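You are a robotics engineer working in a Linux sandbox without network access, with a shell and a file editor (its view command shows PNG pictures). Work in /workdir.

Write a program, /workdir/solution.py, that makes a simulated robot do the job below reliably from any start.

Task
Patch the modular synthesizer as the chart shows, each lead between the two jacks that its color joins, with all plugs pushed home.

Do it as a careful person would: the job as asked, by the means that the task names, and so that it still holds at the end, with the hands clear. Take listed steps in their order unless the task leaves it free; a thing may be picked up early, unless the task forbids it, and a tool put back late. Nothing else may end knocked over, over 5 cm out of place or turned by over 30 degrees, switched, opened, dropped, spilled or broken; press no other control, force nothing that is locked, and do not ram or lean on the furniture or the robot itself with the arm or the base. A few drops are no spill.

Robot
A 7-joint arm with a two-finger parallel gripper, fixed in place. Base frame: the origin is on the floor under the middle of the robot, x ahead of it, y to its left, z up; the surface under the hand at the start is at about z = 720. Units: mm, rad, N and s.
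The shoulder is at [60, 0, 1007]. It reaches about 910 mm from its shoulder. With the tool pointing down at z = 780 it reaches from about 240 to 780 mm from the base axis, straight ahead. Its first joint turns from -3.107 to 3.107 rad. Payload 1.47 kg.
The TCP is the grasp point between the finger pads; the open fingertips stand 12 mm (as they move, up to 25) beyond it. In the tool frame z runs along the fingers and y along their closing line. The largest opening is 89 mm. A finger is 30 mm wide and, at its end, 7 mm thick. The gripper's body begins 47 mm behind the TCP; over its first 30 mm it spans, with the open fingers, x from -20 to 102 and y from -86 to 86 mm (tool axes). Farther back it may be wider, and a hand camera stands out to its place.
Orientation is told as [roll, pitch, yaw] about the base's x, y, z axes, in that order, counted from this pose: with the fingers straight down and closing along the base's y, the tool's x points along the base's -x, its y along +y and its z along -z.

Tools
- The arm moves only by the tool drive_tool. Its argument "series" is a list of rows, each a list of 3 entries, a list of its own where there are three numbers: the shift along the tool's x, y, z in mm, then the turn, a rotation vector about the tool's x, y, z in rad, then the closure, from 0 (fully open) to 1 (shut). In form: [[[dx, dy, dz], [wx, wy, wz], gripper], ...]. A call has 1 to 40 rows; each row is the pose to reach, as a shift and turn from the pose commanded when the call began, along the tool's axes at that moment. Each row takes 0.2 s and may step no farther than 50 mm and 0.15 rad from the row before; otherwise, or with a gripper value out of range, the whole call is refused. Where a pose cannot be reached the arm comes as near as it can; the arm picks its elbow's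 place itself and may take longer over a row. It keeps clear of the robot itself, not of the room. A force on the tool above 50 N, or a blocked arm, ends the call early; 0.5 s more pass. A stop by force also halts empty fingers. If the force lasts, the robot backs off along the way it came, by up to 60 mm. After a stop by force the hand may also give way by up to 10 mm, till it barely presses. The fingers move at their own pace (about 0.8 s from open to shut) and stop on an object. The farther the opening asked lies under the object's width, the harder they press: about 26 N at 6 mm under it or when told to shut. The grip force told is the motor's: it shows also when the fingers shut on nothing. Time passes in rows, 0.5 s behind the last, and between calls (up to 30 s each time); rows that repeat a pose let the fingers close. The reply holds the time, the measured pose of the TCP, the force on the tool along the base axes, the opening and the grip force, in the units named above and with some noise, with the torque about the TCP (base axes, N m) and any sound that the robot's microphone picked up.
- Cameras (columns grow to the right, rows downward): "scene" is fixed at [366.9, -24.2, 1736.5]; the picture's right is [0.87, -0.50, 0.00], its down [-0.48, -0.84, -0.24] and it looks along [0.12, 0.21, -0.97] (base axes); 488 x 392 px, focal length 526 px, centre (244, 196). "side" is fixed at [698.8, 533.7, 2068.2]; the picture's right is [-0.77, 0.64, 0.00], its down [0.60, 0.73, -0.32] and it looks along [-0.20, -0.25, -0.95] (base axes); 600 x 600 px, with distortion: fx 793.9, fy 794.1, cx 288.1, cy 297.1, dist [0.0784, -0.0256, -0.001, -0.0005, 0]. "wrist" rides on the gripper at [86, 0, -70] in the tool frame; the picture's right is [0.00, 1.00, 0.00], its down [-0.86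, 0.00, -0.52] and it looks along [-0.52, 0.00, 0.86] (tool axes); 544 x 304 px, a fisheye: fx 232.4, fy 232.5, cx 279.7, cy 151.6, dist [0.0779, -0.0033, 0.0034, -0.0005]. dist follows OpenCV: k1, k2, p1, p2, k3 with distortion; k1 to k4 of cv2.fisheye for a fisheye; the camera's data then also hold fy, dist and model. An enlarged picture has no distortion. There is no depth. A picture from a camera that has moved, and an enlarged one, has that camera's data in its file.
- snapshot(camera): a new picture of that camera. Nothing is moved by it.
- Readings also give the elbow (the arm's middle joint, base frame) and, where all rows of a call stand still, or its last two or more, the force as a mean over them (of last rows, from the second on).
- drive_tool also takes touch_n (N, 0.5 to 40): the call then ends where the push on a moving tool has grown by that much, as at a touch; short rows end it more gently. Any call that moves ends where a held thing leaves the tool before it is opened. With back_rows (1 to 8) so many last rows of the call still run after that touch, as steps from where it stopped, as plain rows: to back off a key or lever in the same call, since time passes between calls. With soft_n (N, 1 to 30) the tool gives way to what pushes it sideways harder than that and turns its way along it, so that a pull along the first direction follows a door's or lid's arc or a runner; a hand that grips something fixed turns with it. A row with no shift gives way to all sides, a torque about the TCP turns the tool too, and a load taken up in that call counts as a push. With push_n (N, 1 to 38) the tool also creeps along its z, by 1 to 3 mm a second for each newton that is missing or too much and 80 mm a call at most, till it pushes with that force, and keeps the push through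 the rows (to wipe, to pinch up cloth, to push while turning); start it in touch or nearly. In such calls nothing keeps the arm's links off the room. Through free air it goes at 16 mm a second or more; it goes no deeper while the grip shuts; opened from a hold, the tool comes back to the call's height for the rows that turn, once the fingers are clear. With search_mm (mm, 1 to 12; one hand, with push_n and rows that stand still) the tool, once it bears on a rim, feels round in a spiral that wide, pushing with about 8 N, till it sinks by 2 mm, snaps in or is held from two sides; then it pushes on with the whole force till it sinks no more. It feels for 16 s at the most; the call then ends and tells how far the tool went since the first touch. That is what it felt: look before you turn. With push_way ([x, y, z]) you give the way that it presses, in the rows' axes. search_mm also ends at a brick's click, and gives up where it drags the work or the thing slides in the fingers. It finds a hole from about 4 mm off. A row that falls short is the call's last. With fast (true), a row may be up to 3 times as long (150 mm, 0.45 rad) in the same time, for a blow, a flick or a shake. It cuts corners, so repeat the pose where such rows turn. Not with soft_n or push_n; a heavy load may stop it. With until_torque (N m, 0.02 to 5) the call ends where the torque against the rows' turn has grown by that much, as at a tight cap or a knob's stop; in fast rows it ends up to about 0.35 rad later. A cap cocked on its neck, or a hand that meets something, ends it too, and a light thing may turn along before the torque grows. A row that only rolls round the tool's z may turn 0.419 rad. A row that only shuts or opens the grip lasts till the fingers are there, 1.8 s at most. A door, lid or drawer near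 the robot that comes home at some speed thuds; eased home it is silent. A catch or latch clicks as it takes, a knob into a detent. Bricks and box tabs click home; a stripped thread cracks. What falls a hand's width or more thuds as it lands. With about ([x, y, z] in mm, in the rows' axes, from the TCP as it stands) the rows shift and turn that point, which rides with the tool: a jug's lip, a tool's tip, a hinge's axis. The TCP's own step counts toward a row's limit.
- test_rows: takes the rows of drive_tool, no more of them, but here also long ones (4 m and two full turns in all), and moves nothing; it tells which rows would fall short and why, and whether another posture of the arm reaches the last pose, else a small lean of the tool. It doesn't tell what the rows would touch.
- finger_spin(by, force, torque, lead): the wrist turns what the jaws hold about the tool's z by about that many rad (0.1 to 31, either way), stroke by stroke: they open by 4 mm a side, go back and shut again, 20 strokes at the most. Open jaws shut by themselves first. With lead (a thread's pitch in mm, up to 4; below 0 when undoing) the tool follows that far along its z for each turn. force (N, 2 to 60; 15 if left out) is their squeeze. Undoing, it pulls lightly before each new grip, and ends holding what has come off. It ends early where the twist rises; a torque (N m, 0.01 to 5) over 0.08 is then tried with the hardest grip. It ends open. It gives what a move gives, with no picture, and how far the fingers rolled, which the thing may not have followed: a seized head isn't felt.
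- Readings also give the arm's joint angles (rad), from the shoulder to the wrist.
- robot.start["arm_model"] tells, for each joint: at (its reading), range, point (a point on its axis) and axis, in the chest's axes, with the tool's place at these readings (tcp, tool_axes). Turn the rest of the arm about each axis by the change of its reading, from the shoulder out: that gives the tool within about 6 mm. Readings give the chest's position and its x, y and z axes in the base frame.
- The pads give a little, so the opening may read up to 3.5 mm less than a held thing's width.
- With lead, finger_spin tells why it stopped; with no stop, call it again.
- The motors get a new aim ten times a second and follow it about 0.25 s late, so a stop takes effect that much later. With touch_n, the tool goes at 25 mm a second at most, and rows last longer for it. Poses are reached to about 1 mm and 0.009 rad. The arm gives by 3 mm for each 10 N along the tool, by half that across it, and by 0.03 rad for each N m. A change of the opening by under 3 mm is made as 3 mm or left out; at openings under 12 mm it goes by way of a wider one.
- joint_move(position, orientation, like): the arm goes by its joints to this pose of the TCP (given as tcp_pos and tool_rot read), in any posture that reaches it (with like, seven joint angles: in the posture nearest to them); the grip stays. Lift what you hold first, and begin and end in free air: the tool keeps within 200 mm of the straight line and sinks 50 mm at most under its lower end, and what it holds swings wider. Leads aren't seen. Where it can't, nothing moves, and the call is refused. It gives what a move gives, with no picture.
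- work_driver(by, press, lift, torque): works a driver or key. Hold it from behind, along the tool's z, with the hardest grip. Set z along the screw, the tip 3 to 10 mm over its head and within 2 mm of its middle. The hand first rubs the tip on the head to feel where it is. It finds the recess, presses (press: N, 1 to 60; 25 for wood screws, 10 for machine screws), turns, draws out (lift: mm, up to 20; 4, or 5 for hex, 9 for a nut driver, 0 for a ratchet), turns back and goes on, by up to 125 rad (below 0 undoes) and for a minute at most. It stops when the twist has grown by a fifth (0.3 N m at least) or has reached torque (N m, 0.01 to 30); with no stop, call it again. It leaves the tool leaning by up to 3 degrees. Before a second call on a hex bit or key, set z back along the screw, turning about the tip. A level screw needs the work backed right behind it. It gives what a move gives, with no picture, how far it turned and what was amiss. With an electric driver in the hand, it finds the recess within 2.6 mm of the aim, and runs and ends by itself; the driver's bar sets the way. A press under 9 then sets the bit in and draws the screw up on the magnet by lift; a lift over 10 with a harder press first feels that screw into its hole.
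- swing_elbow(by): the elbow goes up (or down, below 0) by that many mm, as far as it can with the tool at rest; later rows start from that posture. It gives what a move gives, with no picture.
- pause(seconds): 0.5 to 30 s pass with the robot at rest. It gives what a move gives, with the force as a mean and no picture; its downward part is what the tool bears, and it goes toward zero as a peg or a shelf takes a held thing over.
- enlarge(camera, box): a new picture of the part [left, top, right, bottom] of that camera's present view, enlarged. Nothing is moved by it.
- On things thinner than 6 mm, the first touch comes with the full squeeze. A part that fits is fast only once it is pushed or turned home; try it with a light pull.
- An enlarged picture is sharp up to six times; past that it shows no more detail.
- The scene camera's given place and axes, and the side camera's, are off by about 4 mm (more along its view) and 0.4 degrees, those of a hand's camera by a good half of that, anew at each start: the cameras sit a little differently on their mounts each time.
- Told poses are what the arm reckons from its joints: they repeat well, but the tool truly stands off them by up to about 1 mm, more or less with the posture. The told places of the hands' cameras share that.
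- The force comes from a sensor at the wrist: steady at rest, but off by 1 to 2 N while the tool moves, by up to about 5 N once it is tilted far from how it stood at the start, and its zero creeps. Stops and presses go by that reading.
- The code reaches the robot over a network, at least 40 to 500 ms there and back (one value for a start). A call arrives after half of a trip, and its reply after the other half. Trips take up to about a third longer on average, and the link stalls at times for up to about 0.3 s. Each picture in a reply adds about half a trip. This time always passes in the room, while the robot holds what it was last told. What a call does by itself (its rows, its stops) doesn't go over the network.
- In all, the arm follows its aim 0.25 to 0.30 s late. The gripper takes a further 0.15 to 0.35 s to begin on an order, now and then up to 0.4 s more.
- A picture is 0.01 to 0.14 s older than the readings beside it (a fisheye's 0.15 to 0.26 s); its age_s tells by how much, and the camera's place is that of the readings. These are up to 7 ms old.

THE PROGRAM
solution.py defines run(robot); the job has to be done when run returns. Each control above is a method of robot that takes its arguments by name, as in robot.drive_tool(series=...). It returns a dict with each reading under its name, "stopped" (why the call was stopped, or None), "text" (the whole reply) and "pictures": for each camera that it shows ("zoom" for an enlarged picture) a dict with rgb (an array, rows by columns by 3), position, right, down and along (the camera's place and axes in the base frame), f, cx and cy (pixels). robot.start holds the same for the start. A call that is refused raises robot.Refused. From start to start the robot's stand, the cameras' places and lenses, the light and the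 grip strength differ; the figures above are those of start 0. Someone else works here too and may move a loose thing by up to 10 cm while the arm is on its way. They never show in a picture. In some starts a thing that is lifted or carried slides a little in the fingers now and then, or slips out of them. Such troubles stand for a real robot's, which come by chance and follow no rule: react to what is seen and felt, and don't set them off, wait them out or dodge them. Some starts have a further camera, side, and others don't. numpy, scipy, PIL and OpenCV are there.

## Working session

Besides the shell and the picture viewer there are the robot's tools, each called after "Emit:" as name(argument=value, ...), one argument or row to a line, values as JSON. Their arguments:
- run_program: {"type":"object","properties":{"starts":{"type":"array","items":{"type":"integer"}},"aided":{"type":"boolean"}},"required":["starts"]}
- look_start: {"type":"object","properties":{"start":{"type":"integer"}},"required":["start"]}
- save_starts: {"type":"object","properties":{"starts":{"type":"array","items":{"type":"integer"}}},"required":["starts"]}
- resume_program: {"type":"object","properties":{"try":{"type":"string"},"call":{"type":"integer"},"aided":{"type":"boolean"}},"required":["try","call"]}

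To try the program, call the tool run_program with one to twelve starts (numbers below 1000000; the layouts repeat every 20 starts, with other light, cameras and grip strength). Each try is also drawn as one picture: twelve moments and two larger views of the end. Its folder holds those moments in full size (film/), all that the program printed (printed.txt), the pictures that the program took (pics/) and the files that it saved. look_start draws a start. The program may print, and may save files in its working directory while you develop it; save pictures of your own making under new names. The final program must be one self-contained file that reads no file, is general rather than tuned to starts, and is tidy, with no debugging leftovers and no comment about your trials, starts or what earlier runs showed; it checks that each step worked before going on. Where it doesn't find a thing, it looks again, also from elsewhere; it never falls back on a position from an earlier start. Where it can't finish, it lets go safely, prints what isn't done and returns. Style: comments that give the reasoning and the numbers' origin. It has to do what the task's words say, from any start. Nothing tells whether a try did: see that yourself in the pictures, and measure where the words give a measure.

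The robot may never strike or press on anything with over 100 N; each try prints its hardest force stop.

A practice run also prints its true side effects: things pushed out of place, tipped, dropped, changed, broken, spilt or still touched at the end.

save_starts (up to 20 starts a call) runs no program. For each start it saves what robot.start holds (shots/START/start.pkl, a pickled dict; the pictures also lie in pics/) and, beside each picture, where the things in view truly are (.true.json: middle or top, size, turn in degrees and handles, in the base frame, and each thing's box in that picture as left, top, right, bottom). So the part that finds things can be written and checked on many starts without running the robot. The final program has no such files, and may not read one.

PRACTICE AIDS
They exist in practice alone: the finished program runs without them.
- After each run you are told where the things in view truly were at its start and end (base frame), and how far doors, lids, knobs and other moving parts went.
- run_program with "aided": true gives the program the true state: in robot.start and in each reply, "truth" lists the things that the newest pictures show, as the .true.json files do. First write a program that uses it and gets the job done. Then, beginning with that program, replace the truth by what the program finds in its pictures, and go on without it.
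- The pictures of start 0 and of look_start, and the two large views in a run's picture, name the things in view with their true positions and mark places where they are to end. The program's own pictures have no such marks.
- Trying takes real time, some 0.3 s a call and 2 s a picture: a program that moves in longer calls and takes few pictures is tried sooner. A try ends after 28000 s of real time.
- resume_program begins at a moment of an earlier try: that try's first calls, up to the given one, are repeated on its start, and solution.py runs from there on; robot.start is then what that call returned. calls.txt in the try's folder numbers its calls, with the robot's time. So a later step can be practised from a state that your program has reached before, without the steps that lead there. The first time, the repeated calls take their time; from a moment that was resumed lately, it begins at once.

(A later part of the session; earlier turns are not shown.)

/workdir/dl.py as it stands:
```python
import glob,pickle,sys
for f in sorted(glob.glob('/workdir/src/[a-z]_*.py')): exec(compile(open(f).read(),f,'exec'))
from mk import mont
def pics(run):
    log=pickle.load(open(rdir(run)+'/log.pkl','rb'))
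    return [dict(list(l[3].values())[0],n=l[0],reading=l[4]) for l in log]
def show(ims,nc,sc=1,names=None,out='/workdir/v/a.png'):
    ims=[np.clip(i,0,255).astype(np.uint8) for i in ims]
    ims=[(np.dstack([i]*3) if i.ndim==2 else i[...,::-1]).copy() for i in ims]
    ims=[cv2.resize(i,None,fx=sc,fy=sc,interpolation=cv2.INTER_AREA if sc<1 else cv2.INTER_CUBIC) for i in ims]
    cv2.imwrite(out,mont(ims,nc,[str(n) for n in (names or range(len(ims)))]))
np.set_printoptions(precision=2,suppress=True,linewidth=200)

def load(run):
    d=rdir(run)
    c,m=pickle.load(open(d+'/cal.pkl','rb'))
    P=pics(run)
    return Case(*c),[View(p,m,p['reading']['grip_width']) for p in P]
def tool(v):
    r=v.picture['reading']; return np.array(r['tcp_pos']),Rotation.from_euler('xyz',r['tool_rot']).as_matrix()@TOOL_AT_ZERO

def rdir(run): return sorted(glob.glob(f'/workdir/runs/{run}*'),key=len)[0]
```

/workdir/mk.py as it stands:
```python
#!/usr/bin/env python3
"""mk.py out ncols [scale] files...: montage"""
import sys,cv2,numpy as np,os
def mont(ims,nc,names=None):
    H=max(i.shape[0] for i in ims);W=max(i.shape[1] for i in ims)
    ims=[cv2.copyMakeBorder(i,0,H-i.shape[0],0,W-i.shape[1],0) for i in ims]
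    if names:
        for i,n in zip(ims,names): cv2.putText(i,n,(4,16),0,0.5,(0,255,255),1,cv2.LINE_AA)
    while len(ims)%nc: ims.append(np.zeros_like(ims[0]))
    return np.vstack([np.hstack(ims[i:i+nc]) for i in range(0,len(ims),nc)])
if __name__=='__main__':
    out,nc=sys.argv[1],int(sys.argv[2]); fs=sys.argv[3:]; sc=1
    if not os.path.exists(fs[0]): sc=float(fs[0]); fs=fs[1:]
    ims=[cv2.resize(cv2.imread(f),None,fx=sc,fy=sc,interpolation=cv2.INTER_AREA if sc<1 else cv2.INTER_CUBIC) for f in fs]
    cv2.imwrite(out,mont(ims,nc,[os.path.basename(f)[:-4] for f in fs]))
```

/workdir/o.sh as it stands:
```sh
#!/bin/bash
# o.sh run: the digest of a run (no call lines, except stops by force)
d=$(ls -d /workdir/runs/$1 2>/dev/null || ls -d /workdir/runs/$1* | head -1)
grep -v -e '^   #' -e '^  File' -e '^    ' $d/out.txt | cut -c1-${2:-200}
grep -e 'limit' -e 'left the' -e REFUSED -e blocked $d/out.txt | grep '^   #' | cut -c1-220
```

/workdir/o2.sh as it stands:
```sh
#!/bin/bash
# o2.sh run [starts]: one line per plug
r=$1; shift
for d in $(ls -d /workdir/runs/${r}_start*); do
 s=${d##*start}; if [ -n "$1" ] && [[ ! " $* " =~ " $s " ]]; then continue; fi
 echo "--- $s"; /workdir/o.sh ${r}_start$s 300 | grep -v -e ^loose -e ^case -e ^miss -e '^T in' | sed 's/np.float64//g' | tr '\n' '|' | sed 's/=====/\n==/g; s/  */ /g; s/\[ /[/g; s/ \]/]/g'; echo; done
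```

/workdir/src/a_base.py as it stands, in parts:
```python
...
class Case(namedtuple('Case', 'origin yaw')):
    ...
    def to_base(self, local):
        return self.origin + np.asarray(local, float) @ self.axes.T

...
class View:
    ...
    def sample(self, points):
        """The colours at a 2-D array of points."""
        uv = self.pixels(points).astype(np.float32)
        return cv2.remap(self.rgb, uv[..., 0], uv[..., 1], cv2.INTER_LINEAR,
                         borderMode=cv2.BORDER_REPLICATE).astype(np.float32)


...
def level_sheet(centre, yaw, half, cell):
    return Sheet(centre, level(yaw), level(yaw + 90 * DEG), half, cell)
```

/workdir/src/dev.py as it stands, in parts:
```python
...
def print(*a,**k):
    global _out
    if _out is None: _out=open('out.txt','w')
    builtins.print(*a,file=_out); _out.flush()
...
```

Emit:
run_program(
  starts=[0,3,4,5,6,7,8,9,10,11,14,15],
  aided=true,
)

```text
start 0: the program ran to its end; ended at 1125 s after 562 calls; force stops 0; side effects: none; picture: runs/027_start0/film.png
truly, at the start (base frame, mm): red patch lead middle [268.0, 522.0, 732.0]; red patch plug middle [154.0, 441.0, 737.0], turned -45.0 degrees; red patch plug middle [186.0, 409.0, 737.0], turned -45.0 degrees; yellow patch lead middle [734.0, 56.0, 732.0]; yellow patch plug middle [621.0, -26.0, 737.0], turned -45.0 degrees; yellow patch plug middle [653.0, -58.0, 737.0], turned -45.0 degrees; green patch lead middle [335.0, 455.0, 732.0]; green patch plug middle [222.0, 374.0, 737.0], turned -45.0 degrees; green patch plug middle [254.0, 342.0, 737.0], turned -45.0 degrees; blue patch lead middle [667.0, 123.0, 732.0]; blue patch plug middle [554.0, 41.0, 737.0], turned -45.0 degrees; blue patch plug middle [586.0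, 10.0, 737.0], turned -45.0 degrees; white patch lead middle [415.0, 156.0, 732.0]; white patch plug middle [302.0, 237.0, 737.0], turned -145.0 degrees; white patch plug middle [334.0, 269.0, 737.0], turned 62.0 degrees; modular synthesizer case middle [488.0, 276.0, 759.0], turned -45.0 degrees
truly, at the end (base frame, mm): red patch lead middle [459.0, 404.0, 793.0]; red patch plug middle [415.0, 366.0, 786.0], turned -123.0 degrees; red patch plug middle [456.0, 326.0, 786.0], turned -76.0 degrees; yellow patch lead middle [468.0, 371.0, 816.0]; yellow patch plug middle [497.0, 285.0, 786.0], turned -31.0 degrees; yellow patch plug middle [381.0, 333.0, 786.0], turned 21.0 degrees; green patch lead middle [488.0, 351.0, 822.0]; green patch plug middle [422.0, 291.0, 786.0], turned -41.0 degrees; green patch plug middle [538.0, 243.0, 786.0], turned -83.0 degrees; blue patch lead middle [564.0, 239.0, 824.0]; blue patch plug middle [463.0, 251.0, 786.0], turned -37.0 degrees; blue patch plug middle [545.0, 168.0, 786.0], turned 1.0 degrees; white patch lead middle [512.0, 161.0, 801.0]; white patch plug middle [504.0, 210.0, 786.0], turned 156.0 degrees; white patch plug middle [579.0, 202.0, 786.0], turned 146.0 degrees; modular synthesizer case middle [488.0, 276.0, 759.0], turned -45.0 degrees

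start 3: the program ran to its end; ended at 1100 s after 545 calls; force stops 0; side effects: none; picture: runs/027_start3/film.png
truly, at the start (base frame, mm): red patch lead middle [232.0, 557.0, 732.0]; red patch plug middle [119.0, 476.0, 737.0], turned -45.0 degrees; red patch plug middle [151.0, 444.0, 737.0], turned -45.0 degrees; yellow patch lead middle [699.0, 91.0, 732.0]; yellow patch plug middle [586.0, 9.0, 737.0], turned -45.0 degrees; yellow patch plug middle [618.0, -22.0, 737.0], turned -45.0 degrees; green patch lead middle [300.0, 490.0, 732.0]; green patch plug middle [186.0, 409.0, 737.0], turned -45.0 degrees; green patch plug middle [218.0, 377.0, 737.0], turned -45.0 degrees; blue patch lead middle [631.0, 158.0, 732.0]; blue patch plug middle [519.0, 77.0, 737.0], turned -45.0 degrees; blue patch plug middle [550.0, 45.0, 737.0], turned -45.0 degrees; white patch lead middle [380.0, 191.0, 732.0]; white patch plug middle [267.0, 273.0, 737.0], turned -145.0 degrees; white patch plug middle [299.0, 304.0, 737.0], turned 62.0 degrees
truly, at the end (base frame, mm): red patch lead middle [421.0, 440.0, 793.0]; red patch plug middle [380.0, 402.0, 786.0], turned -123.0 degrees; red patch plug middle [421.0, 361.0, 786.0], turned -75.0 degrees; yellow patch lead middle [432.0, 406.0, 814.0]; yellow patch plug middle [462.0, 320.0, 786.0], turned -20.0 degrees; yellow patch plug middle [346.0, 368.0, 786.0], turned 21.0 degrees; green patch lead middle [453.0, 386.0, 822.0]; green patch plug middle [387.0, 327.0, 786.0], turned -40.0 degrees; green patch plug middle [503.0, 279.0, 786.0], turned -80.0 degrees; blue patch lead middle [529.0, 278.0, 824.0]; blue patch plug middle [428.0, 286.0, 786.0], turned -25.0 degrees; blue patch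 plug middle [509.0, 204.0, 786.0], turned 1.0 degrees; white patch lead middle [464.0, 235.0, 805.0]; white patch plug middle [469.0, 245.0, 786.0], turned -175.0 degrees; white patch plug middle [544.0, 238.0, 786.0], turned 159.0 degrees; modular synthesizer case middle [453.0, 311.0, 759.0], turned -45.0 degrees

start 4: the program ran to its end; ended at 1199 s after 559 calls; force stops 0; side effects: none; picture: runs/027_start4/film.png
truly, at the start (base frame, mm): red patch lead middle [338.0, 522.0, 732.0]; red patch plug middle [225.0, 441.0, 737.0], turned -45.0 degrees; red patch plug middle [257.0, 409.0, 737.0], turned -45.0 degrees; yellow patch lead middle [805.0, 55.0, 732.0]; yellow patch plug middle [692.0, -26.0, 737.0], turned -45.0 degrees; yellow patch plug middle [724.0, -58.0, 737.0], turned -45.0 degrees; green patch lead middle [406.0, 455.0, 732.0]; green patch plug middle [292.0, 374.0, 737.0], turned -45.0 degrees; green patch plug middle [324.0, 342.0, 737.0], turned -45.0 degrees; blue patch lead middle [737.0, 122.0, 732.0]; blue patch plug middle [625.0, 41.0, 737.0], turned -45.0 degrees; blue patch plug middle [656.0, 10.0, 737.0], turned -45.0 degrees; white patch lead middle [486.0, 156.0, 732.0]; white patch plug middle [373.0, 237.0, 737.0], turned -145.0 degrees; white patch plug middle [405.0, 269.0, 737.0], turned 62.0 degrees; modular synthesizer case middle [559.0, 276.0, 759.0], turned -45.0 degrees
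truly, at the end (base frame, mm): red patch lead middle [526.0, 405.0, 797.0]; red patch plug middle [486.0, 366.0, 786.0], turned -132.0 degrees; red patch plug middle [527.0, 325.0, 786.0], turned -82.0 degrees; yellow patch lead middle [539.0, 369.0, 812.0]; yellow patch plug middle [568.0, 284.0, 787.0], turned -30.0 degrees; yellow patch plug middle [452.0, 333.0, 786.0], turned 22.0 degrees; green patch lead middle [576.0, 349.0, 819.0]; green patch plug middle [493.0, 292.0, 786.0], turned -51.0 degrees; green patch plug middle [609.0, 243.0, 786.0], turned -100.0 degrees; blue patch lead middle [625.0, 205.0, 833.0]; blue patch plug middle [534.0, 251.0, 786.0], turned -35.0 degrees; blue patch plug middle [615.0, 168.0, 786.0], turned 1.0 degrees; white patch lead middle [572.0, 221.0, 804.0]; white patch plug middle [575.0, 209.0, 786.0], turned 175.0 degrees; white patch plug middle [650.0, 202.0, 786.0], turned 97.0 degrees; modular synthesizer case middle [559.0, 276.0, 759.0], turned -45.0 degrees

start 5: the program ran to its end; ended at 1362 s after 542 calls; force stops 0; side effects: none; picture: runs/027_start5/film.png
truly, at the start (base frame, mm): red patch lead middle [303.0, 628.0, 732.0]; red patch plug middle [190.0, 547.0, 737.0], turned -45.0 degrees; red patch plug middle [222.0, 515.0, 737.0], turned -45.0 degrees; yellow patch lead middle [770.0, 161.0, 732.0]; yellow patch plug middle [657.0, 80.0, 737.0], turned -45.0 degrees; yellow patch plug middle [688.0, 48.0, 737.0], turned -45.0 degrees; green patch lead middle [370.0, 561.0, 732.0]; green patch plug middle [257.0, 480.0, 737.0], turned -45.0 degrees; green patch plug middle [289.0, 448.0, 737.0], turned -45.0 degrees; blue patch lead middle [702.0, 228.0, 732.0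]; blue patch plug middle [589.0, 147.0, 737.0], turned -45.0 degrees; blue patch plug middle [621.0, 116.0, 737.0], turned -45.0 degrees; white patch lead middle [451.0, 262.0, 732.0]; white patch plug middle [338.0, 343.0, 737.0], turned -145.0 degrees; white patch plug middle [370.0, 375.0, 737.0], turned 62.0 degrees; modular synthesizer case middle [523.0, 382.0, 759.0], turned -45.0 degrees
truly, at the end (base frame, mm): red patch lead middle [493.0, 511.0, 794.0]; red patch plug middle [450.0, 472.0, 786.0], turned -122.0 degrees; red patch plug middle [491.0, 432.0, 786.0], turned -73.0 degrees; yellow patch lead middle [502.0, 477.0, 816.0]; yellow patch plug middle [532.0, 390.0, 786.0], turned -23.0 degrees; yellow patch plug middle [416.0, 439.0, 786.0], turned 22.0 degrees; green patch lead middle [523.0, 457.0, 822.0]; green patch plug middle [457.0, 397.0, 786.0], turned -40.0 degrees; green patch plug middle [573.0, 349.0, 786.0], turned -81.0 degrees; blue patch lead middle [599.0, 349.0, 824.0]; blue patch plug middle [498.0, 357.0, 786.0], turned -25.0 degrees; blue patch plug middle [580.0, 274.0, 786.0], turned 2.0 degrees; white patch lead middle [538.0, 341.0, 807.0]; white patch plug middle [539.0, 315.0, 786.0], turned -175.0 degrees; white patch plug middle [614.0, 308.0, 786.0], turned 106.0 degrees; modular synthesizer case middle [524.0, 382.0, 759.0], turned -45.0 degrees

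start 6: the program ran to its end; ended at 1315 s after 578 calls; force stops 0; side effects: none; picture: runs/027_start6/film.png
truly, at the start (base frame, mm): red patch lead middle [268.0, 522.0, 732.0]; red patch plug middle [155.0, 441.0, 737.0], turned -45.0 degrees; red patch plug middle [186.0, 409.0, 737.0], turned -45.0 degrees; yellow patch lead middle [734.0, 55.0, 732.0]; yellow patch plug middle [621.0, -26.0, 737.0], turned -45.0 degrees; yellow patch plug middle [653.0, -58.0, 737.0], turned -45.0 degrees; green patch lead middle [335.0, 455.0, 732.0]; green patch plug middle [222.0, 374.0, 737.0], turned -45.0 degrees; green patch plug middle [254.0, 342.0, 737.0], turned -45.0 degrees; blue patch lead middle [667.0, 122.0, 732.0]; blue patch plug middle [554.0, 41.0, 737.0], turned -45.0 degrees; blue patch plug middle [586.0, 10.0, 737.0], turned -45.0 degrees; white patch lead middle [415.0, 156.0, 732.0]; white patch plug middle [302.0, 237.0, 737.0], turned -145.0 degrees; white patch plug middle [334.0, 269.0, 737.0], turned 62.0 degrees; modular synthesizer case middle [488.0, 276.0, 759.0], turned -45.0 degrees
truly, at the end (base frame, mm): red patch lead middle [450.0, 408.0, 794.0]; red patch plug middle [415.0, 366.0, 786.0], turned -133.0 degrees; red patch plug middle [456.0, 325.0, 786.0], turned -58.0 degrees; yellow patch lead middle [468.0, 370.0, 817.0]; yellow patch plug middle [497.0, 284.0, 786.0], turned -31.0 degrees; yellow patch plug middle [381.0, 333.0, 787.0], turned 20.0 degrees; green patch lead middle [489.0, 352.0, 822.0]; green patch plug middle [422.0, 291.0, 786.0], turned -57.0 degrees; green patch plug middle [538.0, 243.0, 786.0], turned -76.0 degrees; blue patch lead middle [555.0, 205.0, 833.0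]; blue patch plug middle [463.0, 250.0, 786.0], turned -34.0 degrees; blue patch plug middle [545.0, 168.0, 786.0], turned 1.0 degrees; white patch lead middle [499.0, 197.0, 802.0]; white patch plug middle [504.0, 209.0, 786.0], turned 174.0 degrees; white patch plug middle [579.0, 202.0, 786.0], turned 145.0 degrees; modular synthesizer case middle [488.0, 276.0, 759.0], turned -45.0 degrees

start 7: the program ran to its end; ended at 1313 s after 559 calls; force stops 0; side effects: none; picture: runs/027_start7/film.png
truly, at the start (base frame, mm): red patch lead middle [197.0, 663.0, 732.0]; red patch plug middle [84.0, 582.0, 737.0], turned -45.0 degrees; red patch plug middle [116.0, 550.0, 737.0], turned -45.0 degrees; yellow patch lead middle [664.0, 197.0, 732.0]; yellow patch plug middle [551.0, 115.0, 737.0], turned -45.0 degrees; yellow patch plug middle [582.0, 84.0, 737.0], turned -45.0 degrees; green patch lead middle [264.0, 596.0, 732.0]; green patch plug middle [151.0, 515.0, 737.0], turned -45.0 degrees; green patch plug middle [183.0, 483.0, 737.0], turned -45.0 degrees; blue patch lead middle [596.0, 264.0, 732.0]; blue patch plug middle [483.0, 183.0, 737.0], turned -45.0 degrees; blue patch plug middle [515.0, 151.0, 737.0], turned -45.0 degrees; white patch lead middle [345.0, 298.0, 732.0]; white patch plug middle [232.0, 379.0, 737.0], turned -145.0 degrees; white patch plug middle [263.0, 410.0, 737.0], turned 62.0 degrees
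truly, at the end (base frame, mm): red patch lead middle [347.0, 547.0, 797.0]; red patch plug middle [344.0, 508.0, 786.0], turned -110.0 degrees; red patch plug middle [385.0, 467.0, 786.0], turned -64.0 degrees; yellow patch lead middle [397.0, 511.0, 813.0]; yellow patch plug middle [426.0, 426.0, 786.0], turned -10.0 degrees; yellow patch plug middle [310.0, 474.0, 786.0], turned 29.0 degrees; green patch lead middle [412.0, 490.0, 823.0]; green patch plug middle [351.0, 433.0, 787.0], turned -30.0 degrees; green patch plug middle [467.0, 385.0, 786.0], turned -57.0 degrees; blue patch lead middle [494.0, 384.0, 824.0]; blue patch plug middle [392.0, 392.0, 786.0], turned -15.0 degrees; blue patch plug middle [474.0, 310.0, 786.0], turned -6.0 degrees; white patch lead middle [431.0, 342.0, 804.0]; white patch plug middle [433.0, 351.0, 786.0], turned -165.0 degrees; white patch plug middle [508.0, 344.0, 786.0], turned 147.0 degrees; modular synthesizer case middle [418.0, 417.0, 759.0], turned -45.0 degrees

start 8: the program ran to its end; ended at 1150 s after 562 calls; force stops 0; side effects: none; picture: runs/027_start8/film.png
truly, at the start (base frame, mm): red patch lead middle [303.0, 699.0, 732.0]; red patch plug middle [190.0, 618.0, 737.0], turned -45.0 degrees; red patch plug middle [222.0, 586.0, 737.0], turned -45.0 degrees; yellow patch lead middle [770.0, 232.0, 732.0]; yellow patch plug middle [657.0, 151.0, 737.0], turned -45.0 degrees; yellow patch plug middle [688.0, 119.0, 737.0], turned -45.0 degrees; green patch lead middle [370.0, 632.0, 732.0]; green patch plug middle [257.0, 551.0, 737.0], turned -45.0 degrees; green patch plug middle [289.0, 519.0, 737.0], turned -45.0 degrees; blue patch lead middle [702.0, 299.0, 732.0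]; blue patch plug middle [589.0, 218.0, 737.0], turned -45.0 degrees; blue patch plug middle [621.0, 186.0, 737.0], turned -45.0 degrees; white patch lead middle [451.0, 333.0, 732.0]; white patch plug middle [338.0, 414.0, 737.0], turned -145.0 degrees; white patch plug middle [370.0, 446.0, 737.0], turned 62.0 degrees
truly, at the end (base frame, mm): red patch lead middle [453.0, 581.0, 797.0]; red patch plug middle [450.0, 543.0, 786.0], turned -120.0 degrees; red patch plug middle [491.0, 502.0, 786.0], turned -48.0 degrees; yellow patch lead middle [502.0, 546.0, 812.0]; yellow patch plug middle [532.0, 461.0, 786.0], turned -11.0 degrees; yellow patch plug middle [417.0, 509.0, 786.0], turned 30.0 degrees; green patch lead middle [519.0, 526.0, 821.0]; green patch plug middle [458.0, 468.0, 786.0], turned -32.0 degrees; green patch plug middle [573.0, 420.0, 786.0], turned -57.0 degrees; blue patch lead middle [600.0, 420.0, 823.0]; blue patch plug middle [499.0, 427.0, 786.0], turned -26.0 degrees; blue patch plug middle [580.0, 345.0, 786.0], turned 1.0 degrees; white patch lead middle [534.0, 379.0, 803.0]; white patch plug middle [540.0, 386.0, 786.0], turned -164.0 degrees; white patch plug middle [614.0, 379.0, 786.0], turned 115.0 degrees; modular synthesizer case middle [524.0, 453.0, 759.0], turned -45.0 degrees

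start 9: the program ran to its end; ended at 1782 s after 923 calls; force stops 0; side effects: none; picture: runs/027_start9/film.png
truly, at the start (base frame, mm): red patch lead middle [232.0, 557.0, 732.0]; red patch plug middle [119.0, 476.0, 737.0], turned -45.0 degrees; red patch plug middle [151.0, 444.0, 737.0], turned -45.0 degrees; yellow patch lead middle [699.0, 91.0, 732.0]; yellow patch plug middle [586.0, 9.0, 737.0], turned -45.0 degrees; yellow patch plug middle [618.0, -22.0, 737.0], turned -45.0 degrees; green patch lead middle [300.0, 490.0, 732.0]; green patch plug middle [186.0, 409.0, 737.0], turned -45.0 degrees; green patch plug middle [218.0, 377.0, 737.0], turned -45.0 degrees; blue patch lead middle [631.0, 158.0, 732.0]; blue patch plug middle [519.0, 77.0, 737.0], turned -45.0 degrees; blue patch plug middle [550.0, 45.0, 737.0], turned -45.0 degrees; white patch lead middle [380.0, 191.0, 732.0]; white patch plug middle [267.0, 273.0, 737.0], turned -145.0 degrees; white patch plug middle [299.0, 304.0, 737.0], turned 62.0 degrees; modular synthesizer case middle [453.0, 311.0, 759.0], turned -45.0 degrees
truly, at the end (base frame, mm): red patch lead middle [426.0, 440.0, 794.0]; red patch plug middle [380.0, 402.0, 786.0], turned -125.0 degrees; red patch plug middle [421.0, 361.0, 786.0], turned -79.0 degrees; yellow patch lead middle [429.0, 407.0, 812.0]; yellow patch plug middle [462.0, 320.0, 786.0], turned -18.0 degrees; yellow patch plug middle [346.0, 368.0, 786.0], turned 21.0 degrees; green patch lead middle [462.0, 385.0, 817.0]; green patch plug middle [387.0, 327.0, 786.0], turned -80.0 degrees; green patch plug middle [503.0, 279.0, 786.0], turned -72.0 degrees; blue patch lead middle [529.0, 279.0, 824.0];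 blue patch plug middle [428.0, 286.0, 786.0], turned -24.0 degrees; blue patch plug middle [510.0, 204.0, 786.0], turned 4.0 degrees; white patch lead middle [496.0, 185.0, 793.0]; white patch plug middle [469.0, 245.0, 787.0], turned 115.0 degrees; white patch plug middle [544.0, 238.0, 786.0], turned 173.0 degrees; modular synthesizer case middle [453.0, 311.0, 759.0], turned -45.0 degrees

start 10: the program ran to its end; ended at 1297 s after 556 calls; force stops 0; side effects: none; picture: runs/027_start10/film.png
truly, at the start (base frame, mm): red patch lead middle [338.0, 522.0, 732.0]; red patch plug middle [225.0, 441.0, 737.0], turned -45.0 degrees; red patch plug middle [257.0, 409.0, 737.0], turned -45.0 degrees; yellow patch lead middle [805.0, 55.0, 732.0]; yellow patch plug middle [692.0, -26.0, 737.0], turned -45.0 degrees; yellow patch plug middle [724.0, -58.0, 737.0], turned -45.0 degrees; green patch lead middle [406.0, 455.0, 732.0]; green patch plug middle [292.0, 374.0, 737.0], turned -45.0 degrees; green patch plug middle [324.0, 342.0, 737.0], turned -45.0 degrees; blue patch lead middle [737.0, 122.0, 732.0]; blue patch plug middle [625.0, 41.0, 737.0], turned -45.0 degrees; blue patch plug middle [656.0, 10.0, 737.0], turned -45.0 degrees; white patch lead middle [486.0, 156.0, 732.0]; white patch plug middle [373.0, 237.0, 737.0], turned -145.0 degrees; white patch plug middle [405.0, 269.0, 737.0], turned 62.0 degrees
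truly, at the end (base frame, mm): red patch lead middle [524.0, 405.0, 798.0]; red patch plug middle [486.0, 366.0, 786.0], turned -131.0 degrees; red patch plug middle [527.0, 325.0, 786.0], turned -85.0 degrees; yellow patch lead middle [540.0, 370.0, 817.0]; yellow patch plug middle [568.0, 284.0, 786.0], turned -30.0 degrees; yellow patch plug middle [452.0, 332.0, 786.0], turned 22.0 degrees; green patch lead middle [575.0, 350.0, 822.0]; green patch plug middle [493.0, 291.0, 786.0], turned -42.0 degrees; green patch plug middle [609.0, 243.0, 786.0], turned -102.0 degrees; blue patch lead middle [625.0, 204.0, 833.0]; blue patch plug middle [534.0, 250.0, 786.0], turned -47.0 degrees; blue patch plug middle [615.0, 168.0, 786.0], turned 2.0 degrees; white patch lead middle [591.0, 158.0, 796.0]; white patch plug middle [575.0, 209.0, 786.0], turned 103.0 degrees; white patch plug middle [650.0, 202.0, 786.0], turned 126.0 degrees; modular synthesizer case middle [559.0, 276.0, 759.0], turned -45.0 degrees

start 11: the program ran to its end; ended at 1699 s after 771 calls; force stops 0; side effects: none; picture: runs/027_start11/film.png
truly, at the start (base frame, mm): red patch lead middle [303.0, 628.0, 732.0]; red patch plug middle [190.0, 547.0, 737.0], turned -45.0 degrees; red patch plug middle [222.0, 515.0, 737.0], turned -45.0 degrees; yellow patch lead middle [770.0, 161.0, 732.0]; yellow patch plug middle [657.0, 80.0, 737.0], turned -45.0 degrees; yellow patch plug middle [688.0, 48.0, 737.0], turned -45.0 degrees; green patch lead middle [370.0, 561.0, 732.0]; green patch plug middle [257.0, 480.0, 737.0], turned -45.0 degrees; green patch plug middle [289.0, 448.0, 737.0], turned -45.0 degrees; blue patch lead middle [702.0, 228.0, 732.0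]; blue patch plug middle [589.0, 147.0, 737.0], turned -45.0 degrees; blue patch plug middle [621.0, 116.0, 737.0], turned -45.0 degrees; white patch lead middle [451.0, 262.0, 732.0]; white patch plug middle [338.0, 343.0, 737.0], turned -145.0 degrees; white patch plug middle [370.0, 375.0, 737.0], turned 62.0 degrees; modular synthesizer case middle [523.0, 382.0, 759.0], turned -45.0 degrees
truly, at the end (base frame, mm): red patch lead middle [484.0, 514.0, 795.0]; red patch plug middle [450.0, 472.0, 786.0], turned -124.0 degrees; red patch plug middle [491.0, 432.0, 786.0], turned -59.0 degrees; yellow patch lead middle [503.0, 477.0, 816.0]; yellow patch plug middle [532.0, 390.0, 786.0], turned -22.0 degrees; yellow patch plug middle [416.0, 439.0, 786.0], turned 21.0 degrees; green patch lead middle [522.0, 456.0, 824.0]; green patch plug middle [457.0, 397.0, 786.0], turned -59.0 degrees; green patch plug middle [573.0, 349.0, 786.0], turned -67.0 degrees; blue patch lead middle [600.0, 348.0, 824.0]; blue patch plug middle [498.0, 357.0, 786.0], turned -26.0 degrees; blue patch plug middle [580.0, 274.0, 786.0], turned -1.0 degrees; white patch lead middle [536.0, 328.0, 806.0]; white patch plug middle [539.0, 315.0, 786.0], turned -175.0 degrees; white patch plug middle [614.0, 308.0, 786.0], turned 107.0 degrees; modular synthesizer case middle [524.0, 382.0, 759.0], turned -45.0 degrees

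start 14: the program ran to its end; ended at 1164 s after 551 calls; force stops 0; side effects: none; picture: runs/027_start14/film.png
truly, at the start (base frame, mm): red patch lead middle [338.0, 522.0, 732.0]; red patch plug middle [225.0, 441.0, 737.0], turned -45.0 degrees; red patch plug middle [257.0, 409.0, 737.0], turned -45.0 degrees; yellow patch lead middle [805.0, 55.0, 732.0]; yellow patch plug middle [692.0, -26.0, 737.0], turned -45.0 degrees; yellow patch plug middle [724.0, -58.0, 737.0], turned -45.0 degrees; green patch lead middle [406.0, 455.0, 732.0]; green patch plug middle [292.0, 374.0, 737.0], turned -45.0 degrees; green patch plug middle [324.0, 342.0, 737.0], turned -45.0 degrees; blue patch lead middle [737.0, 122.0, 732.0]; blue patch plug middle [625.0, 41.0, 737.0], turned -45.0 degrees; blue patch plug middle [656.0, 10.0, 737.0], turned -45.0 degrees; white patch lead middle [486.0, 156.0, 732.0]; white patch plug middle [373.0, 237.0, 737.0], turned -145.0 degrees; white patch plug middle [405.0, 269.0, 737.0], turned 62.0 degrees
truly, at the end (base frame, mm): red patch lead middle [522.0, 405.0, 797.0]; red patch plug middle [486.0, 366.0, 786.0], turned -132.0 degrees; red patch plug middle [527.0, 325.0, 786.0], turned -67.0 degrees; yellow patch lead middle [540.0, 370.0, 817.0]; yellow patch plug middle [568.0, 284.0, 786.0], turned -31.0 degrees; yellow patch plug middle [452.0, 332.0, 786.0], turned 21.0 degrees; green patch lead middle [571.0, 351.0, 824.0]; green patch plug middle [493.0, 291.0, 786.0], turned -50.0 degrees; green patch plug middle [609.0, 243.0, 786.0], turned -85.0 degrees; blue patch lead middle [626.0, 205.0, 833.0]; blue patch plug middle [534.0, 250.0, 786.0], turned -42.0 degrees; blue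 patch plug middle [615.0, 168.0, 787.0], turned 1.0 degrees; white patch lead middle [574.0, 233.0, 807.0]; white patch plug middle [575.0, 209.0, 786.0], turned 175.0 degrees; white patch plug middle [650.0, 202.0, 786.0], turned 106.0 degrees; modular synthesizer case middle [559.0, 276.0, 759.0], turned -45.0 degrees

start 15: the program ran to its end; ended at 1282 s after 569 calls; force stops 0; side effects: none; picture: runs/027_start15/film.png
truly, at the start (base frame, mm): red patch lead middle [303.0, 628.0, 732.0]; red patch plug middle [190.0, 547.0, 737.0], turned -45.0 degrees; red patch plug middle [222.0, 515.0, 737.0], turned -45.0 degrees; yellow patch lead middle [770.0, 162.0, 732.0]; yellow patch plug middle [657.0, 80.0, 737.0], turned -45.0 degrees; yellow patch plug middle [688.0, 48.0, 737.0], turned -45.0 degrees; green patch lead middle [370.0, 561.0, 732.0]; green patch plug middle [257.0, 480.0, 737.0], turned -45.0 degrees; green patch plug middle [289.0, 448.0, 737.0], turned -45.0 degrees; blue patch lead middle [702.0, 229.0, 732.0]; blue patch plug middle [589.0, 148.0, 737.0], turned -45.0 degrees; blue patch plug middle [621.0, 116.0, 737.0], turned -45.0 degrees; white patch lead middle [451.0, 262.0, 732.0]; white patch plug middle [338.0, 343.0, 737.0], turned -145.0 degrees; white patch plug middle [369.0, 375.0, 737.0], turned 62.0 degrees
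truly, at the end (base frame, mm): red patch lead middle [484.0, 514.0, 794.0]; red patch plug middle [450.0, 473.0, 786.0], turned -123.0 degrees; red patch plug middle [491.0, 432.0, 786.0], turned -75.0 degrees; yellow patch lead middle [503.0, 478.0, 817.0]; yellow patch plug middle [532.0, 391.0, 786.0], turned -21.0 degrees; yellow patch plug middle [416.0, 439.0, 786.0], turned 21.0 degrees; green patch lead middle [523.0, 456.0, 824.0]; green patch plug middle [457.0, 398.0, 786.0], turned -58.0 degrees; green patch plug middle [573.0, 350.0, 786.0], turned -67.0 degrees; blue patch lead middle [599.0, 349.0, 824.0]; blue patch plug middle [499.0, 357.0, 786.0], turned -26.0 degrees; blue patch plug middle [580.0, 275.0, 786.0], turned 1.0 degrees; white patch lead middle [551.0, 266.0, 794.0]; white patch plug middle [539.0, 316.0, 786.0], turned 94.0 degrees; white patch plug middle [614.0, 309.0, 786.0], turned 123.0 degrees; modular synthesizer case middle [524.0, 382.0, 759.0], turned -45.0 degrees
```

```bash
cd /workdir; cp -r src src_027; for d in runs/027_start*; do echo "--- $d"; grep -e ^Trying -e ^Giving -e ^Not -e ^All -e HOOK -e WIPE -e RELEAN -e ^search -e 'seen None' -e 'case None' -e Traceback $d/out.txt | cut -c1-130 | tr '\n' '|'; echo; grep INSPECT $d/out.txt | tail -1| sed 's/np.float64//g; s/[()]//g; s/: /:/g; s/, /,/g'; done
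```

```text
--- runs/027_start0
WIPE -30 28|All ten plugs are home.|
INSPECT {1,1:[3.5,3.0,4.0],0,1:[None,2.5,3.0],2,1:[None,3.0,4.0],0,0:[4.5,3.0,None],3,1:[2.5,2.0,2.5],1,0:[2.5,2.0,3.0],4,1:[None,0.5,1.0],3,0:[1.5,1.0,1.0],2,0:[3.0,3.0,3.5],4,0:[2.0,-0.5,6.5]}
--- runs/027_start10
All ten plugs are home.|
INSPECT {1,1:[3.0,3.5,None],0,1:[3.5,3.5,4.5],2,1:[None,4.5,5.0],0,0:[3.0,5.0,None],3,1:[2.0,None,3.5],1,0:[1.5,4.0,5.0],4,1:[None,None,None],3,0:[1.0,2.0,2.5],2,0:[2.5,4.5,4.5],4,0:[2.0,None,None]}
--- runs/027_start11
WIPE 150 32|WIPE -30 23|Trying again: row 1 steps farther than a row can; nothing moved.|Trying again: row 1 steps farther than a row can; nothing moved.|Trying again: row 1 steps farther than a row can; nothing moved.|Trying again: row 1 steps farther than a row can; nothing moved.|Trying again: row 1 steps farther than a row can; nothing moved.|Trying again: row 1 steps farther than a row can; nothing moved.|Trying again: row 1 steps farther than a row can; nothing moved.|Trying again: row 1 steps farther than a row can; nothing moved.|Trying again: row 1 steps farther than a row can; nothing moved.|Trying again: row 1 steps farther than a row can; nothing moved.|Trying again: row 1 steps farther than a row can; nothing moved.|Trying again: row 1 steps farther than a row can; nothing moved.|Not done: the yellow plug for jack (0, 0).|
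INSPECT {1,1:[None,3.5,None],0,1:[None,6.5,4.0],2,1:[-3.0,4.5,None],0,0:[None,None,6.5],3,1:[None,2.0,None],1,0:[1.0,2.0,3.0],4,1:[0.5,0.5,None],3,0:[1.0,1.0,1.0],2,0:[2.0,3.5,3.0],4,0:[2.0,1.5,2.5]}
--- runs/027_start14
case None|case None|All ten plugs are home.|
INSPECT {1,1:[3.5,3.0,None],0,1:[11.5,4.0,3.0],2,1:[None,3.5,None],0,0:[None,3.5,None],3,1:[None,None,2.0],1,0:[2.5,4.5,3.0],4,1:[None,0.5,None],3,0:[2.0,2.0,0.5],2,0:[3.5,5.0,3.0],4,0:[3.0,3.0,3.5]}
--- runs/027_start15
case None|RELEAN -6|All ten plugs are home.|
INSPECT {1,1:[3.5,3.0,None],0,1:[None,4.0,3.5],2,1:[-4.0,3.5,None],0,0:[None,5.0,6.5],3,1:[3.0,3.0,None],1,0:[1.5,3.5,3.5],4,1:[1.5,25.5,1.5],3,0:[1.5,1.5,1.5],2,0:[3.5,5.0,3.5],4,0:[1.5,2.5,None]}
--- runs/027_start3
All ten plugs are home.|
INSPECT {1,1:[4.0,7.0,None],0,1:[None,2.0,3.0],2,1:[-2.5,8.5,4.0],0,0:[4.0,6.0,7.5],3,1:[2.5,5.0,None],1,0:[2.5,7.0,2.5],4,1:[None,2.0,0.5],3,0:[2.0,5.0,0.5],2,0:[3.0,15.0,2.5],4,0:[2.5,3.5,None]}
--- runs/027_start4
WIPE 135 29|WIPE -30 22|All ten plugs are home.|
INSPECT {1,1:[3.5,3.0,None],0,1:[3.0,2.0,3.5],2,1:[None,5.0,None],0,0:[None,5.0,None],3,1:[2.5,-4.5,2.5],1,0:[2.5,3.5,2.5],4,1:[None,0.5,None],3,0:[1.5,1.5,1.0],2,0:[2.5,4.0,3.0],4,0:[1.5,1.5,2.0]}
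--- runs/027_start5
WIPE 45 19|All ten plugs are home.|
INSPECT {1,1:[3.5,3.5,None],0,1:[None,3.0,2.5],2,1:[-4.5,4.0,3.0],0,0:[2.5,4.5,6.0],3,1:[None,3.0,None],1,0:[1.5,2.0,1.5],4,1:[None,1.0,None],3,0:[1.0,1.5,0.5],2,0:[2.0,3.0,2.0],4,0:[1.5,2.0,2.0]}
--- runs/027_start6
Trying again: the white plug did not snap into jack (3, 0).|All ten plugs are home.|
INSPECT {1,1:[3.5,3.5,None],0,1:[None,3.0,3.0],2,1:[None,4.0,4.0],0,0:[4.5,5.5,None],3,1:[1.0,-0.5,1.5],1,0:[1.5,2.5,2.5],4,1:[None,1.0,None],3,0:[0.0,1.5,0.5],2,0:[1.5,3.5,2.0],4,0:[0.5,2.0,None]}
--- runs/027_start7
search [  3.2  -0.6 -12.2]|RELEAN -6|All ten plugs are home.|
INSPECT {1,1:[None,4.0,None],0,1:[2.5,9.5,None],2,1:[-1.0,None,2.0],0,0:[None,None,5.5],3,1:[None,2.0,0.5],1,0:[2.0,3.0,1.0],4,1:[0.5,None,-1.0],3,0:[1.5,1.5,-1.0],2,0:[2.0,3.5,1.0],4,0:[1.5,1.5,0.5]}
--- runs/027_start8
WIPE 150 35|search [  2.6  -1.6 -13. ]|All ten plugs are home.|
INSPECT {1,1:[4.5,4.5,None],0,1:[2.0,4.0,None],2,1:[-2.5,None,None],0,0:[3.0,None,None],3,1:[2.5,3.0,None],1,0:[2.0,3.5,1.5],4,1:[1.5,2.0,None],3,0:[None,2.5,0.5],2,0:[3.0,4.5,2.0],4,0:[3.0,2.5,1.5]}
--- runs/027_start9
WIPE 15 21|Trying again: a move was stopped (stopped in row 4: the force on the tool changed by as much as was asked; the commanded pose now |Trying again: a move was stopped (stopped in row 3: the force on the tool changed by as much as was asked; the commanded pose now |Trying again: a move was stopped (stopped in row 4: the force on the tool changed by as much as was asked; the commanded pose now |Trying again: a move was stopped (stopped in row 4: the force on the tool changed by as much as was asked; the commanded pose now |Trying again: the red plug did not snap into jack (1, 1).|Trying again: the red plug did not snap into jack (1, 1).|Trying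 again: a move was stopped (stopped in row 3: the force on the tool changed by as much as was asked; the commanded pose now |Trying again: the red plug did not snap into jack (1, 1).|HOOKED [-1.1  2.6  3.5]|HOOKED [-0.3  2.6  3.4]|Trying again: the red plug did not snap into jack (1, 1).|HOOKED [0.7 3.  3.9]|HOOKED [0.5 3.  2.1]|Trying again: the red plug did not snap into jack (1, 1).|HOOKED [1.1 2.7 2.7]|HOOKED [0.9 0.9 3.5]|Trying again: the red plug did not snap into jack (1, 1).|HOOKED [0.8 1.  2.6]|Trying again: the red plug did not snap into jack (1, 1).|Not done: the red plug for jack (1, 1), the yellow plug for jack (0, 0), the white plug for jack (4, 1).|
INSPECT {1,1:[5.0,7.0,4.0],0,1:[3.5,3.0,2.5],2,1:[-3.0,6.5,4.5],0,0:[4.5,7.5,5.5],3,1:[3.0,4.0,None],1,0:[3.0,10.0,2.5],4,1:[None,0.0,1.0],3,0:[2.5,2.5,2.0],2,0:[3.0,13.5,3.0],4,0:[3.5,3.5,2.5]}
```

```bash
cd /workdir && grep -n -m1 -B12 "row 1 steps" runs/027_start11/out.txt | cut -c1-170; echo; ./o2.sh 027 6 | grep -A1 "white (3" | cut -c1-1500; echo; for d in runs/027_start*; do echo -n "${d##*t} "; grep -e ^close $d/out.txt | head -10 | sed 's/close//; s/\.[0-9]*//g; s/  */ /g; s/\[ /[/; s/ *-4[0-9] *\]/]/; s/ -\?[0-9]*$//' | tr -d '\n'; echo; done; cat runs/027_start*/out.txt | grep -A3 "^T hover" | grep -e "^T hover" -e ^seen | paste - - | tr -d '()' | tr ',' ' ' | awk '{print $3,$4,$5,$7-$3,$8-$4,$9-$5}' | python3 -c "
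import sys,numpy as np
a=np.array([[float(x) for x in l.split()] for l in sys.stdin]); print(len(a)); print(a.mean(0).round(2),a.std(0).round(2),a.min(0),a.max(0))"
```

```text
739-   #537 move n=4  t=1268.9 p=[ 54.5 -78.3 222.8] F=[-1.2  0.2 -0.5] w=25.2 q=[0.3 0.  0.2 2.  0.5 0.9 1.9]  
740-   #538 enlarge pic110 look
741-   #539 test None
742-   #540 move n=22  t=1275.1 p=[ -11.4 -174.7  201.9] F=[-1.5  0.3 -0.5] w=25.2 q=[ 0.5 -0.5  0.1  2.8 -0.5  0.1  0.7]  
743-   #541 move n=5  t=1277.0 p=[ -16.8 -184.9  154.4] F=[-1.2 -0.1 -0.5] w=25.2 q=[ 0.3 -0.4  0.2  3.  -0.5 -0.4  0.4]  
744-   #542 enlarge pic111 look
745-   #543 test None
746-   #544 move n=23  t=1283.4 p=[-62.1 -77.1 221.3] F=[-1.6  0.2 -0.6] w=25.2 q=[ 2.7 -0.5 -1.6  1.9 -0.8  1.3 -1.5]  
747-   #545 move n=4  t=1285.1 p=[-66.3 -65.9 222.8] F=[-1.4  0.3 -0.4] w=25.2 q=[ 2.7 -0.4 -1.5  2.  -0.9  1.2 -1.6]  
748-   #546 enlarge pic112 look
749-INSPECT {(1, 1): [np.float64(4.5), np.float64(3.5), None], (0, 1): [None, np.float64(5.0), np.float64(4.5)], (2, 1): [np.float64(-2.5), np.float64(4.5), None], (0, 0)
750-   #547 move n=19  t=1288.1 p=[-68.  -66.7 221. ] F=[-0.9  0.2 -0.5] w=25.2 q=[ 3.1 -0.8 -1.6  1.6 -1.2  1.8 -0.9]  
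751:   #548 drive_tool REFUSED row 1 steps farther than a row can; nothing moved

== white (3, 0)|close [-90.1 -169.9 -43.4] -148.4 -0.7|ground 0.1|seen (1.0,13.5) 24.1|yaw -130|T hover (1.7,13.0) 23|seen (0.9,13.7) 25.2|touch [-0.6 0.6 -1.1]|deep [-1.4 -1.3 -17.2]|boot 7.2|push 8 13.2 |push 22 4.3 |push 30 3.1 |push 38 2.3 |T home 789.0 1|Trying again: the white plug did not snap into jack (3, 0).|INSPECT {(1, 1): [(3.5), (4.0), None], (0, 1): [(4.0), (4.0), (4.0)], (2, 1): [(4.0), (5.0), (3.5)], (0, 0): [None, (5.5), None], (3, 1): [(1.5), (2.5), (2.5)], (1, 0): [|boot 6.7|push 8 5.2 |push 22 5.0 |push 30 1.2 snap|T home 786.0 1|
== blue (2, 0)|close [212.3 -108.9 -44.] -89.9 -1.5|ground 0.1|seen (0.9,14.6) 26.9|yaw -90|T hover (0.4,14.1) 25|seen (0.2,14.3) 27.6|touch [-0.8 -0.3 -3.2]|deep [-1.1 -0.9 -19.1]|boot 6.7|push 8 12.0 |push 22 0.4 snap|T home 786.0 1|

0  [-307 -109] -89 [-347 -110] -146 [307 -107] -90 [316 -97] -25 [-211 -109] -90 [-246 -119] -137 [-93 -113] 179 [-89 -169] -148 [212 -108] -89 [253 -114] -37
10  [-307 -109] -90 [-349 -108] -146 [307 -109] -90 [314 -97] -25 [-212 -108] -90 [-241 -117] -135 [-94 -113] 179 [-95 -161] -144 [212 -109] -89 [253 -115] -37
11  [-307 -108] -90 [-347 -109] -146 [307 -109] -90 [306 -92] -27 [-212 -108] -90 [-247 -118] -138 [-93 -113] 179 [-90 -168] -138 [212 -109] -90 [252 -116] -39
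14  [-306 -109] -90 [-348 -109] -146 [308 -108] -90 [319 -98] -24 [-211 -109] -90 [-242 -118] -133 [-93 -113] 179 [-88 -169] -141 [213 -108] -90 [253 -114] -38
15  [-307 -107] -90 [-348 -107] -146 [307 -109] -90 [318 -100] -25 [-213 -108] -88 [-247 -119] -138 [-94 -113] 179 [-96 -160] -144 [212 -110] -90 [252 -116] -39
3  [-308 -107] -90 [-348 -107] -146 [306 -109] -90 [316 -98] -26 [-213 -107] -89 [-248 -117] -137 [-95 -113] 179 [-90 -168] -149 [211 -109] -90 [250 -115] -39
4  [-307 -108] -90 [-347 -110] -145 [307 -108] -90 [315 -97] -25 [-212 -108] -90 [-239 -113] -131 [-94 -114] 179 [-90 -169] -139 [212 -108] -90 [252 -116] -37
5  [-307 -108] -90 [-348 -109] -146 [307 -108] -90 [306 -92] -27 [-212 -109] -89 [-248 -120] -138 [-94 -113] 179 [-90 -168] -140 [212 -108] -90 [252 -114] -39
6  [-308 -109] -90 [-348 -109] -146 [307 -108] -90 [317 -98] -26 [-213 -109] -90 [-245 -117] -135 [-94 -113] 179 [-90 -169] -148 [212 -108] -89 [251 -114] -39
7  [-308 -108] -90 [-350 -107] -146 [307 -109] -90 [299 -88] -29 [-212 -108] -90 [-245 -121] -140 [-94 -113] 179 [-90 -170] -149 [211 -109] -90 [251 -116] -41
8  [-308 -107] -90 [-350 -105] -147 [306 -111] -90 [301 -91] -28 [-213 -107] -89 [-246 -119] -140 [-95 -113] 179 [-92 -167] -137 [210 -110] -90 [250 -116] -40
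9  [-307 -108] -90 [-347 -110] -146 [307 -107] -89 [308 -91] -27 [-211 -109] -89 [-247 -120] -137 [-94 -113] 179 [-93 -164] -149 [212 -108] -89 [252 -113] -38
120
[-0.08 13.5  24.39  0.17 -0.03  0.61] [0.74 0.66 2.04 0.6  0.48 1.95] [-1.7 12.2 18.  -1.6 -1.4 -2.3] [ 1.9 16.  33.   1.9  1.  13.4]
```

```bash
cd /workdir && for d in runs/027_start*; do ./o2.sh 027 ${d##*t} | grep -v '^---' | python3 -c "
import sys,re
for l in sys.stdin:
    m=re.search(r'== (\w+ \(.*?\)).*?seen \((.*?)\) ([\d.]+).*?T hover \((.*?)\) (\d+)\|seen \((.*?)\) ([\d.]+)',l)
    if m and (abs(float(m[5])-float(m[7]))>2.6 or abs(float(m[5])-24.5)>4.5): print('${d##*t}',m.groups())
"; done; cat > /tmp/a.py <<'E'
exec(open('/workdir/dl.py').read())
c,V=load('027_start6')
L=[v for v in V if v.picture['reading']['label'] in('hover white','in white','home white')][3:]
L=[[v for v in V if v.picture['reading']['label']=='jack'][7]]+L
I=[v for v in V if v.picture['reading']['label']=='inspect'][:3]
show([v.rgb for v in L+I],4,0.62)
E
python3 /tmp/a.py
```

```text
11 ('yellow (2, 1)', '0.5,14.3', '29.9', '-0.0,15.3', '27', '0.2,14.5', '33.2')
11 ('white (4, 1)', '0.1,13.3', '24.7', '-0.9,13.7', '18', '-0.3,13.0', '31.4')
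11 ('white (3, 0)', '0.5,13.3', '26.2', '-0.7,13.5', '33', '-0.1,13.6', '33.9')
14 ('red (1, 1)', '-0.1,12.7', '26.0', '-0.1,14.0', '25', '-0.2,13.4', '27.8')
15 ('red (1, 1)', '0.4,13.5', '24.5', '-0.2,12.9', '23', '-0.2,13.1', '25.6')
15 ('white (3, 0)', '0.1,13.4', '24.5', '-0.3,12.9', '23', '0.9,12.9', '27.4')
4 ('yellow (0, 0)', '0.4,13.5', '25.4', '1.9,15.1', '32', '1.2,15.6', '32.6')
4 ('white (4, 1)', '0.3,13.2', '28.2', '-0.1,13.0', '27', '-0.3,13.0', '30.6')
5 ('white (4, 1)', '0.4,13.1', '23.2', '0.2,13.1', '22', '0.5,13.5', '25.7')
6 ('blue (2, 0)', '0.9,14.6', '26.9', '0.4,14.1', '25', '0.2,14.3', '27.6')
7 ('red (0, 1)', '0.5,14.1', '21.2', '0.3,14.7', '18', '0.4,14.6', '23.6')
7 ('white (4, 1)', '0.7,14.5', '25.3', '0.1,14.0', '23', '0.3,13.9', '26.5')
7 ('white (3, 0)', '0.7,15.7', '35.2', '-0.6,14.9', '23', '1.3,14.0', '26.5')
8 ('white (4, 1)', '0.0,13.0', '23.2', '-0.7,13.1', '22', '0.2,13.2', '24.7')
8 ('blue (2, 0)', '0.7,13.8', '26.0', '-0.3,13.5', '24', '0.1,13.6', '26.8')
```

View /workdir/v/a.png

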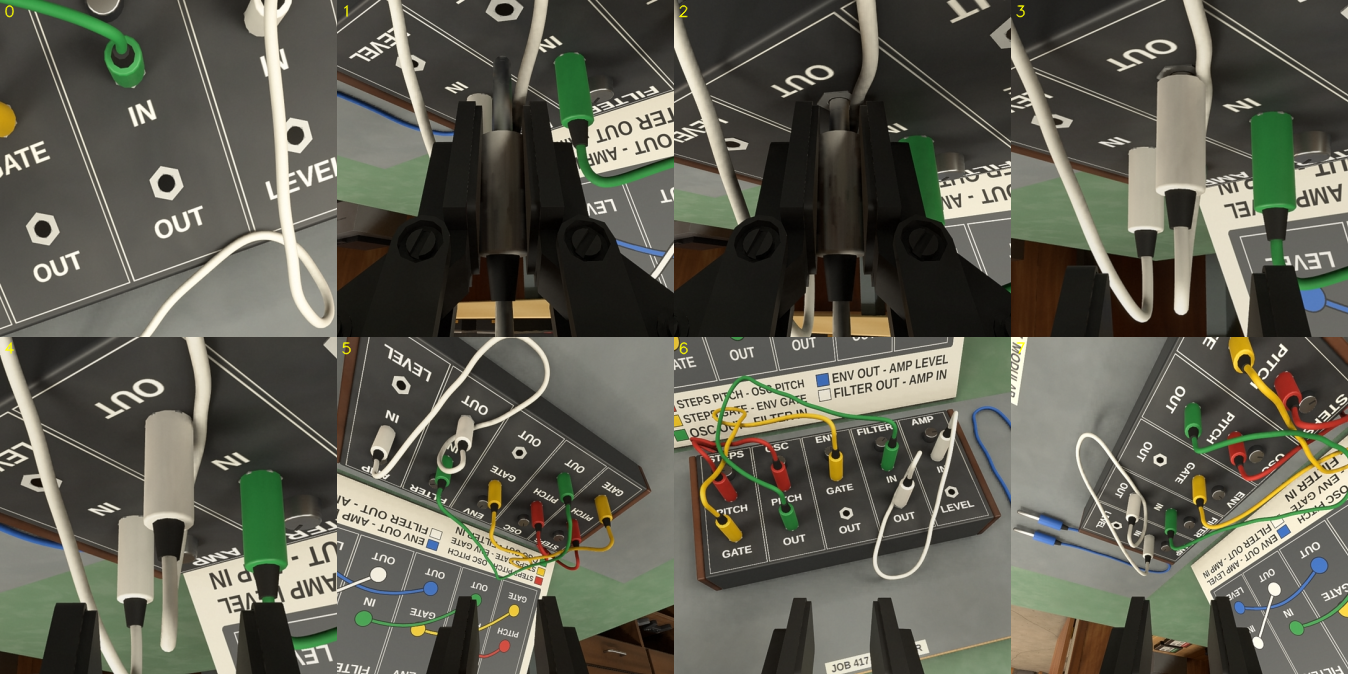

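```bash
cd /workdir && cat > /tmp/a.py <<'E'
exec(open('/workdir/dl.py').read())
ims=[];names=[]
for s in (0,3,4,5,6,7,8,9,10,11,14,15):
    c,V=load(f'027_start{s}')
    i=[k for k,v in enumerate(V) if v.picture['reading']['label']=='hover blue'][0]
    O=[v for v in V[:i] if v.picture['reading']['label']=='overview']
    sh=level_sheet(c.to_base([20,-25,0]),c.yaw,(170,120),0.8)
    for v in (O[7],O[-1]):
        ims.append(v.sample(sh.points)[::-1]); names.append(s)
show(ims,6,0.55,names)
E
python3 /tmp/a.py; for d in runs/027_start*; do echo -n "${d##*t}: "; grep ^yaw $d/out.txt | cut -c4- | tr -d '\n'; echo; done
```

```text
0:  -110 -100 -90 -70 -120 -110 20 -130 -90 -90
10:  -120 -110 -90 -70 -140 -120 -20 -130 -90 -90
11:  -110 -100 -80 -70 -120 -110 -20 -120 -80 -90
14:  -120 -110 -90 -70 -140 -120 -20 -130 -90 -90
15:  -110 -100 -80 -70 -120 -110 -20 -120 -80 -90
3:  -110 -100 -80 -70 -120 -110 30 -120 -80 -90
4:  -120 -110 -90 -70 -150 -120 -30 -130 -90 -90
5:  -110 -100 -80 -70 -120 -110 -20 -120 -80 -90
6:  -110 -110 -90 -70 -130 -110 20 -130 -90 -90
7:  -100 -90 -70 -60 -110 -100 20 -110 -70 -80
8:  -100 -100 -70 -60 -110 -100 -30 -110 -70 -90
9:  -110 -100 -80 -70 -120 -110 30 -120 -80 -90
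```

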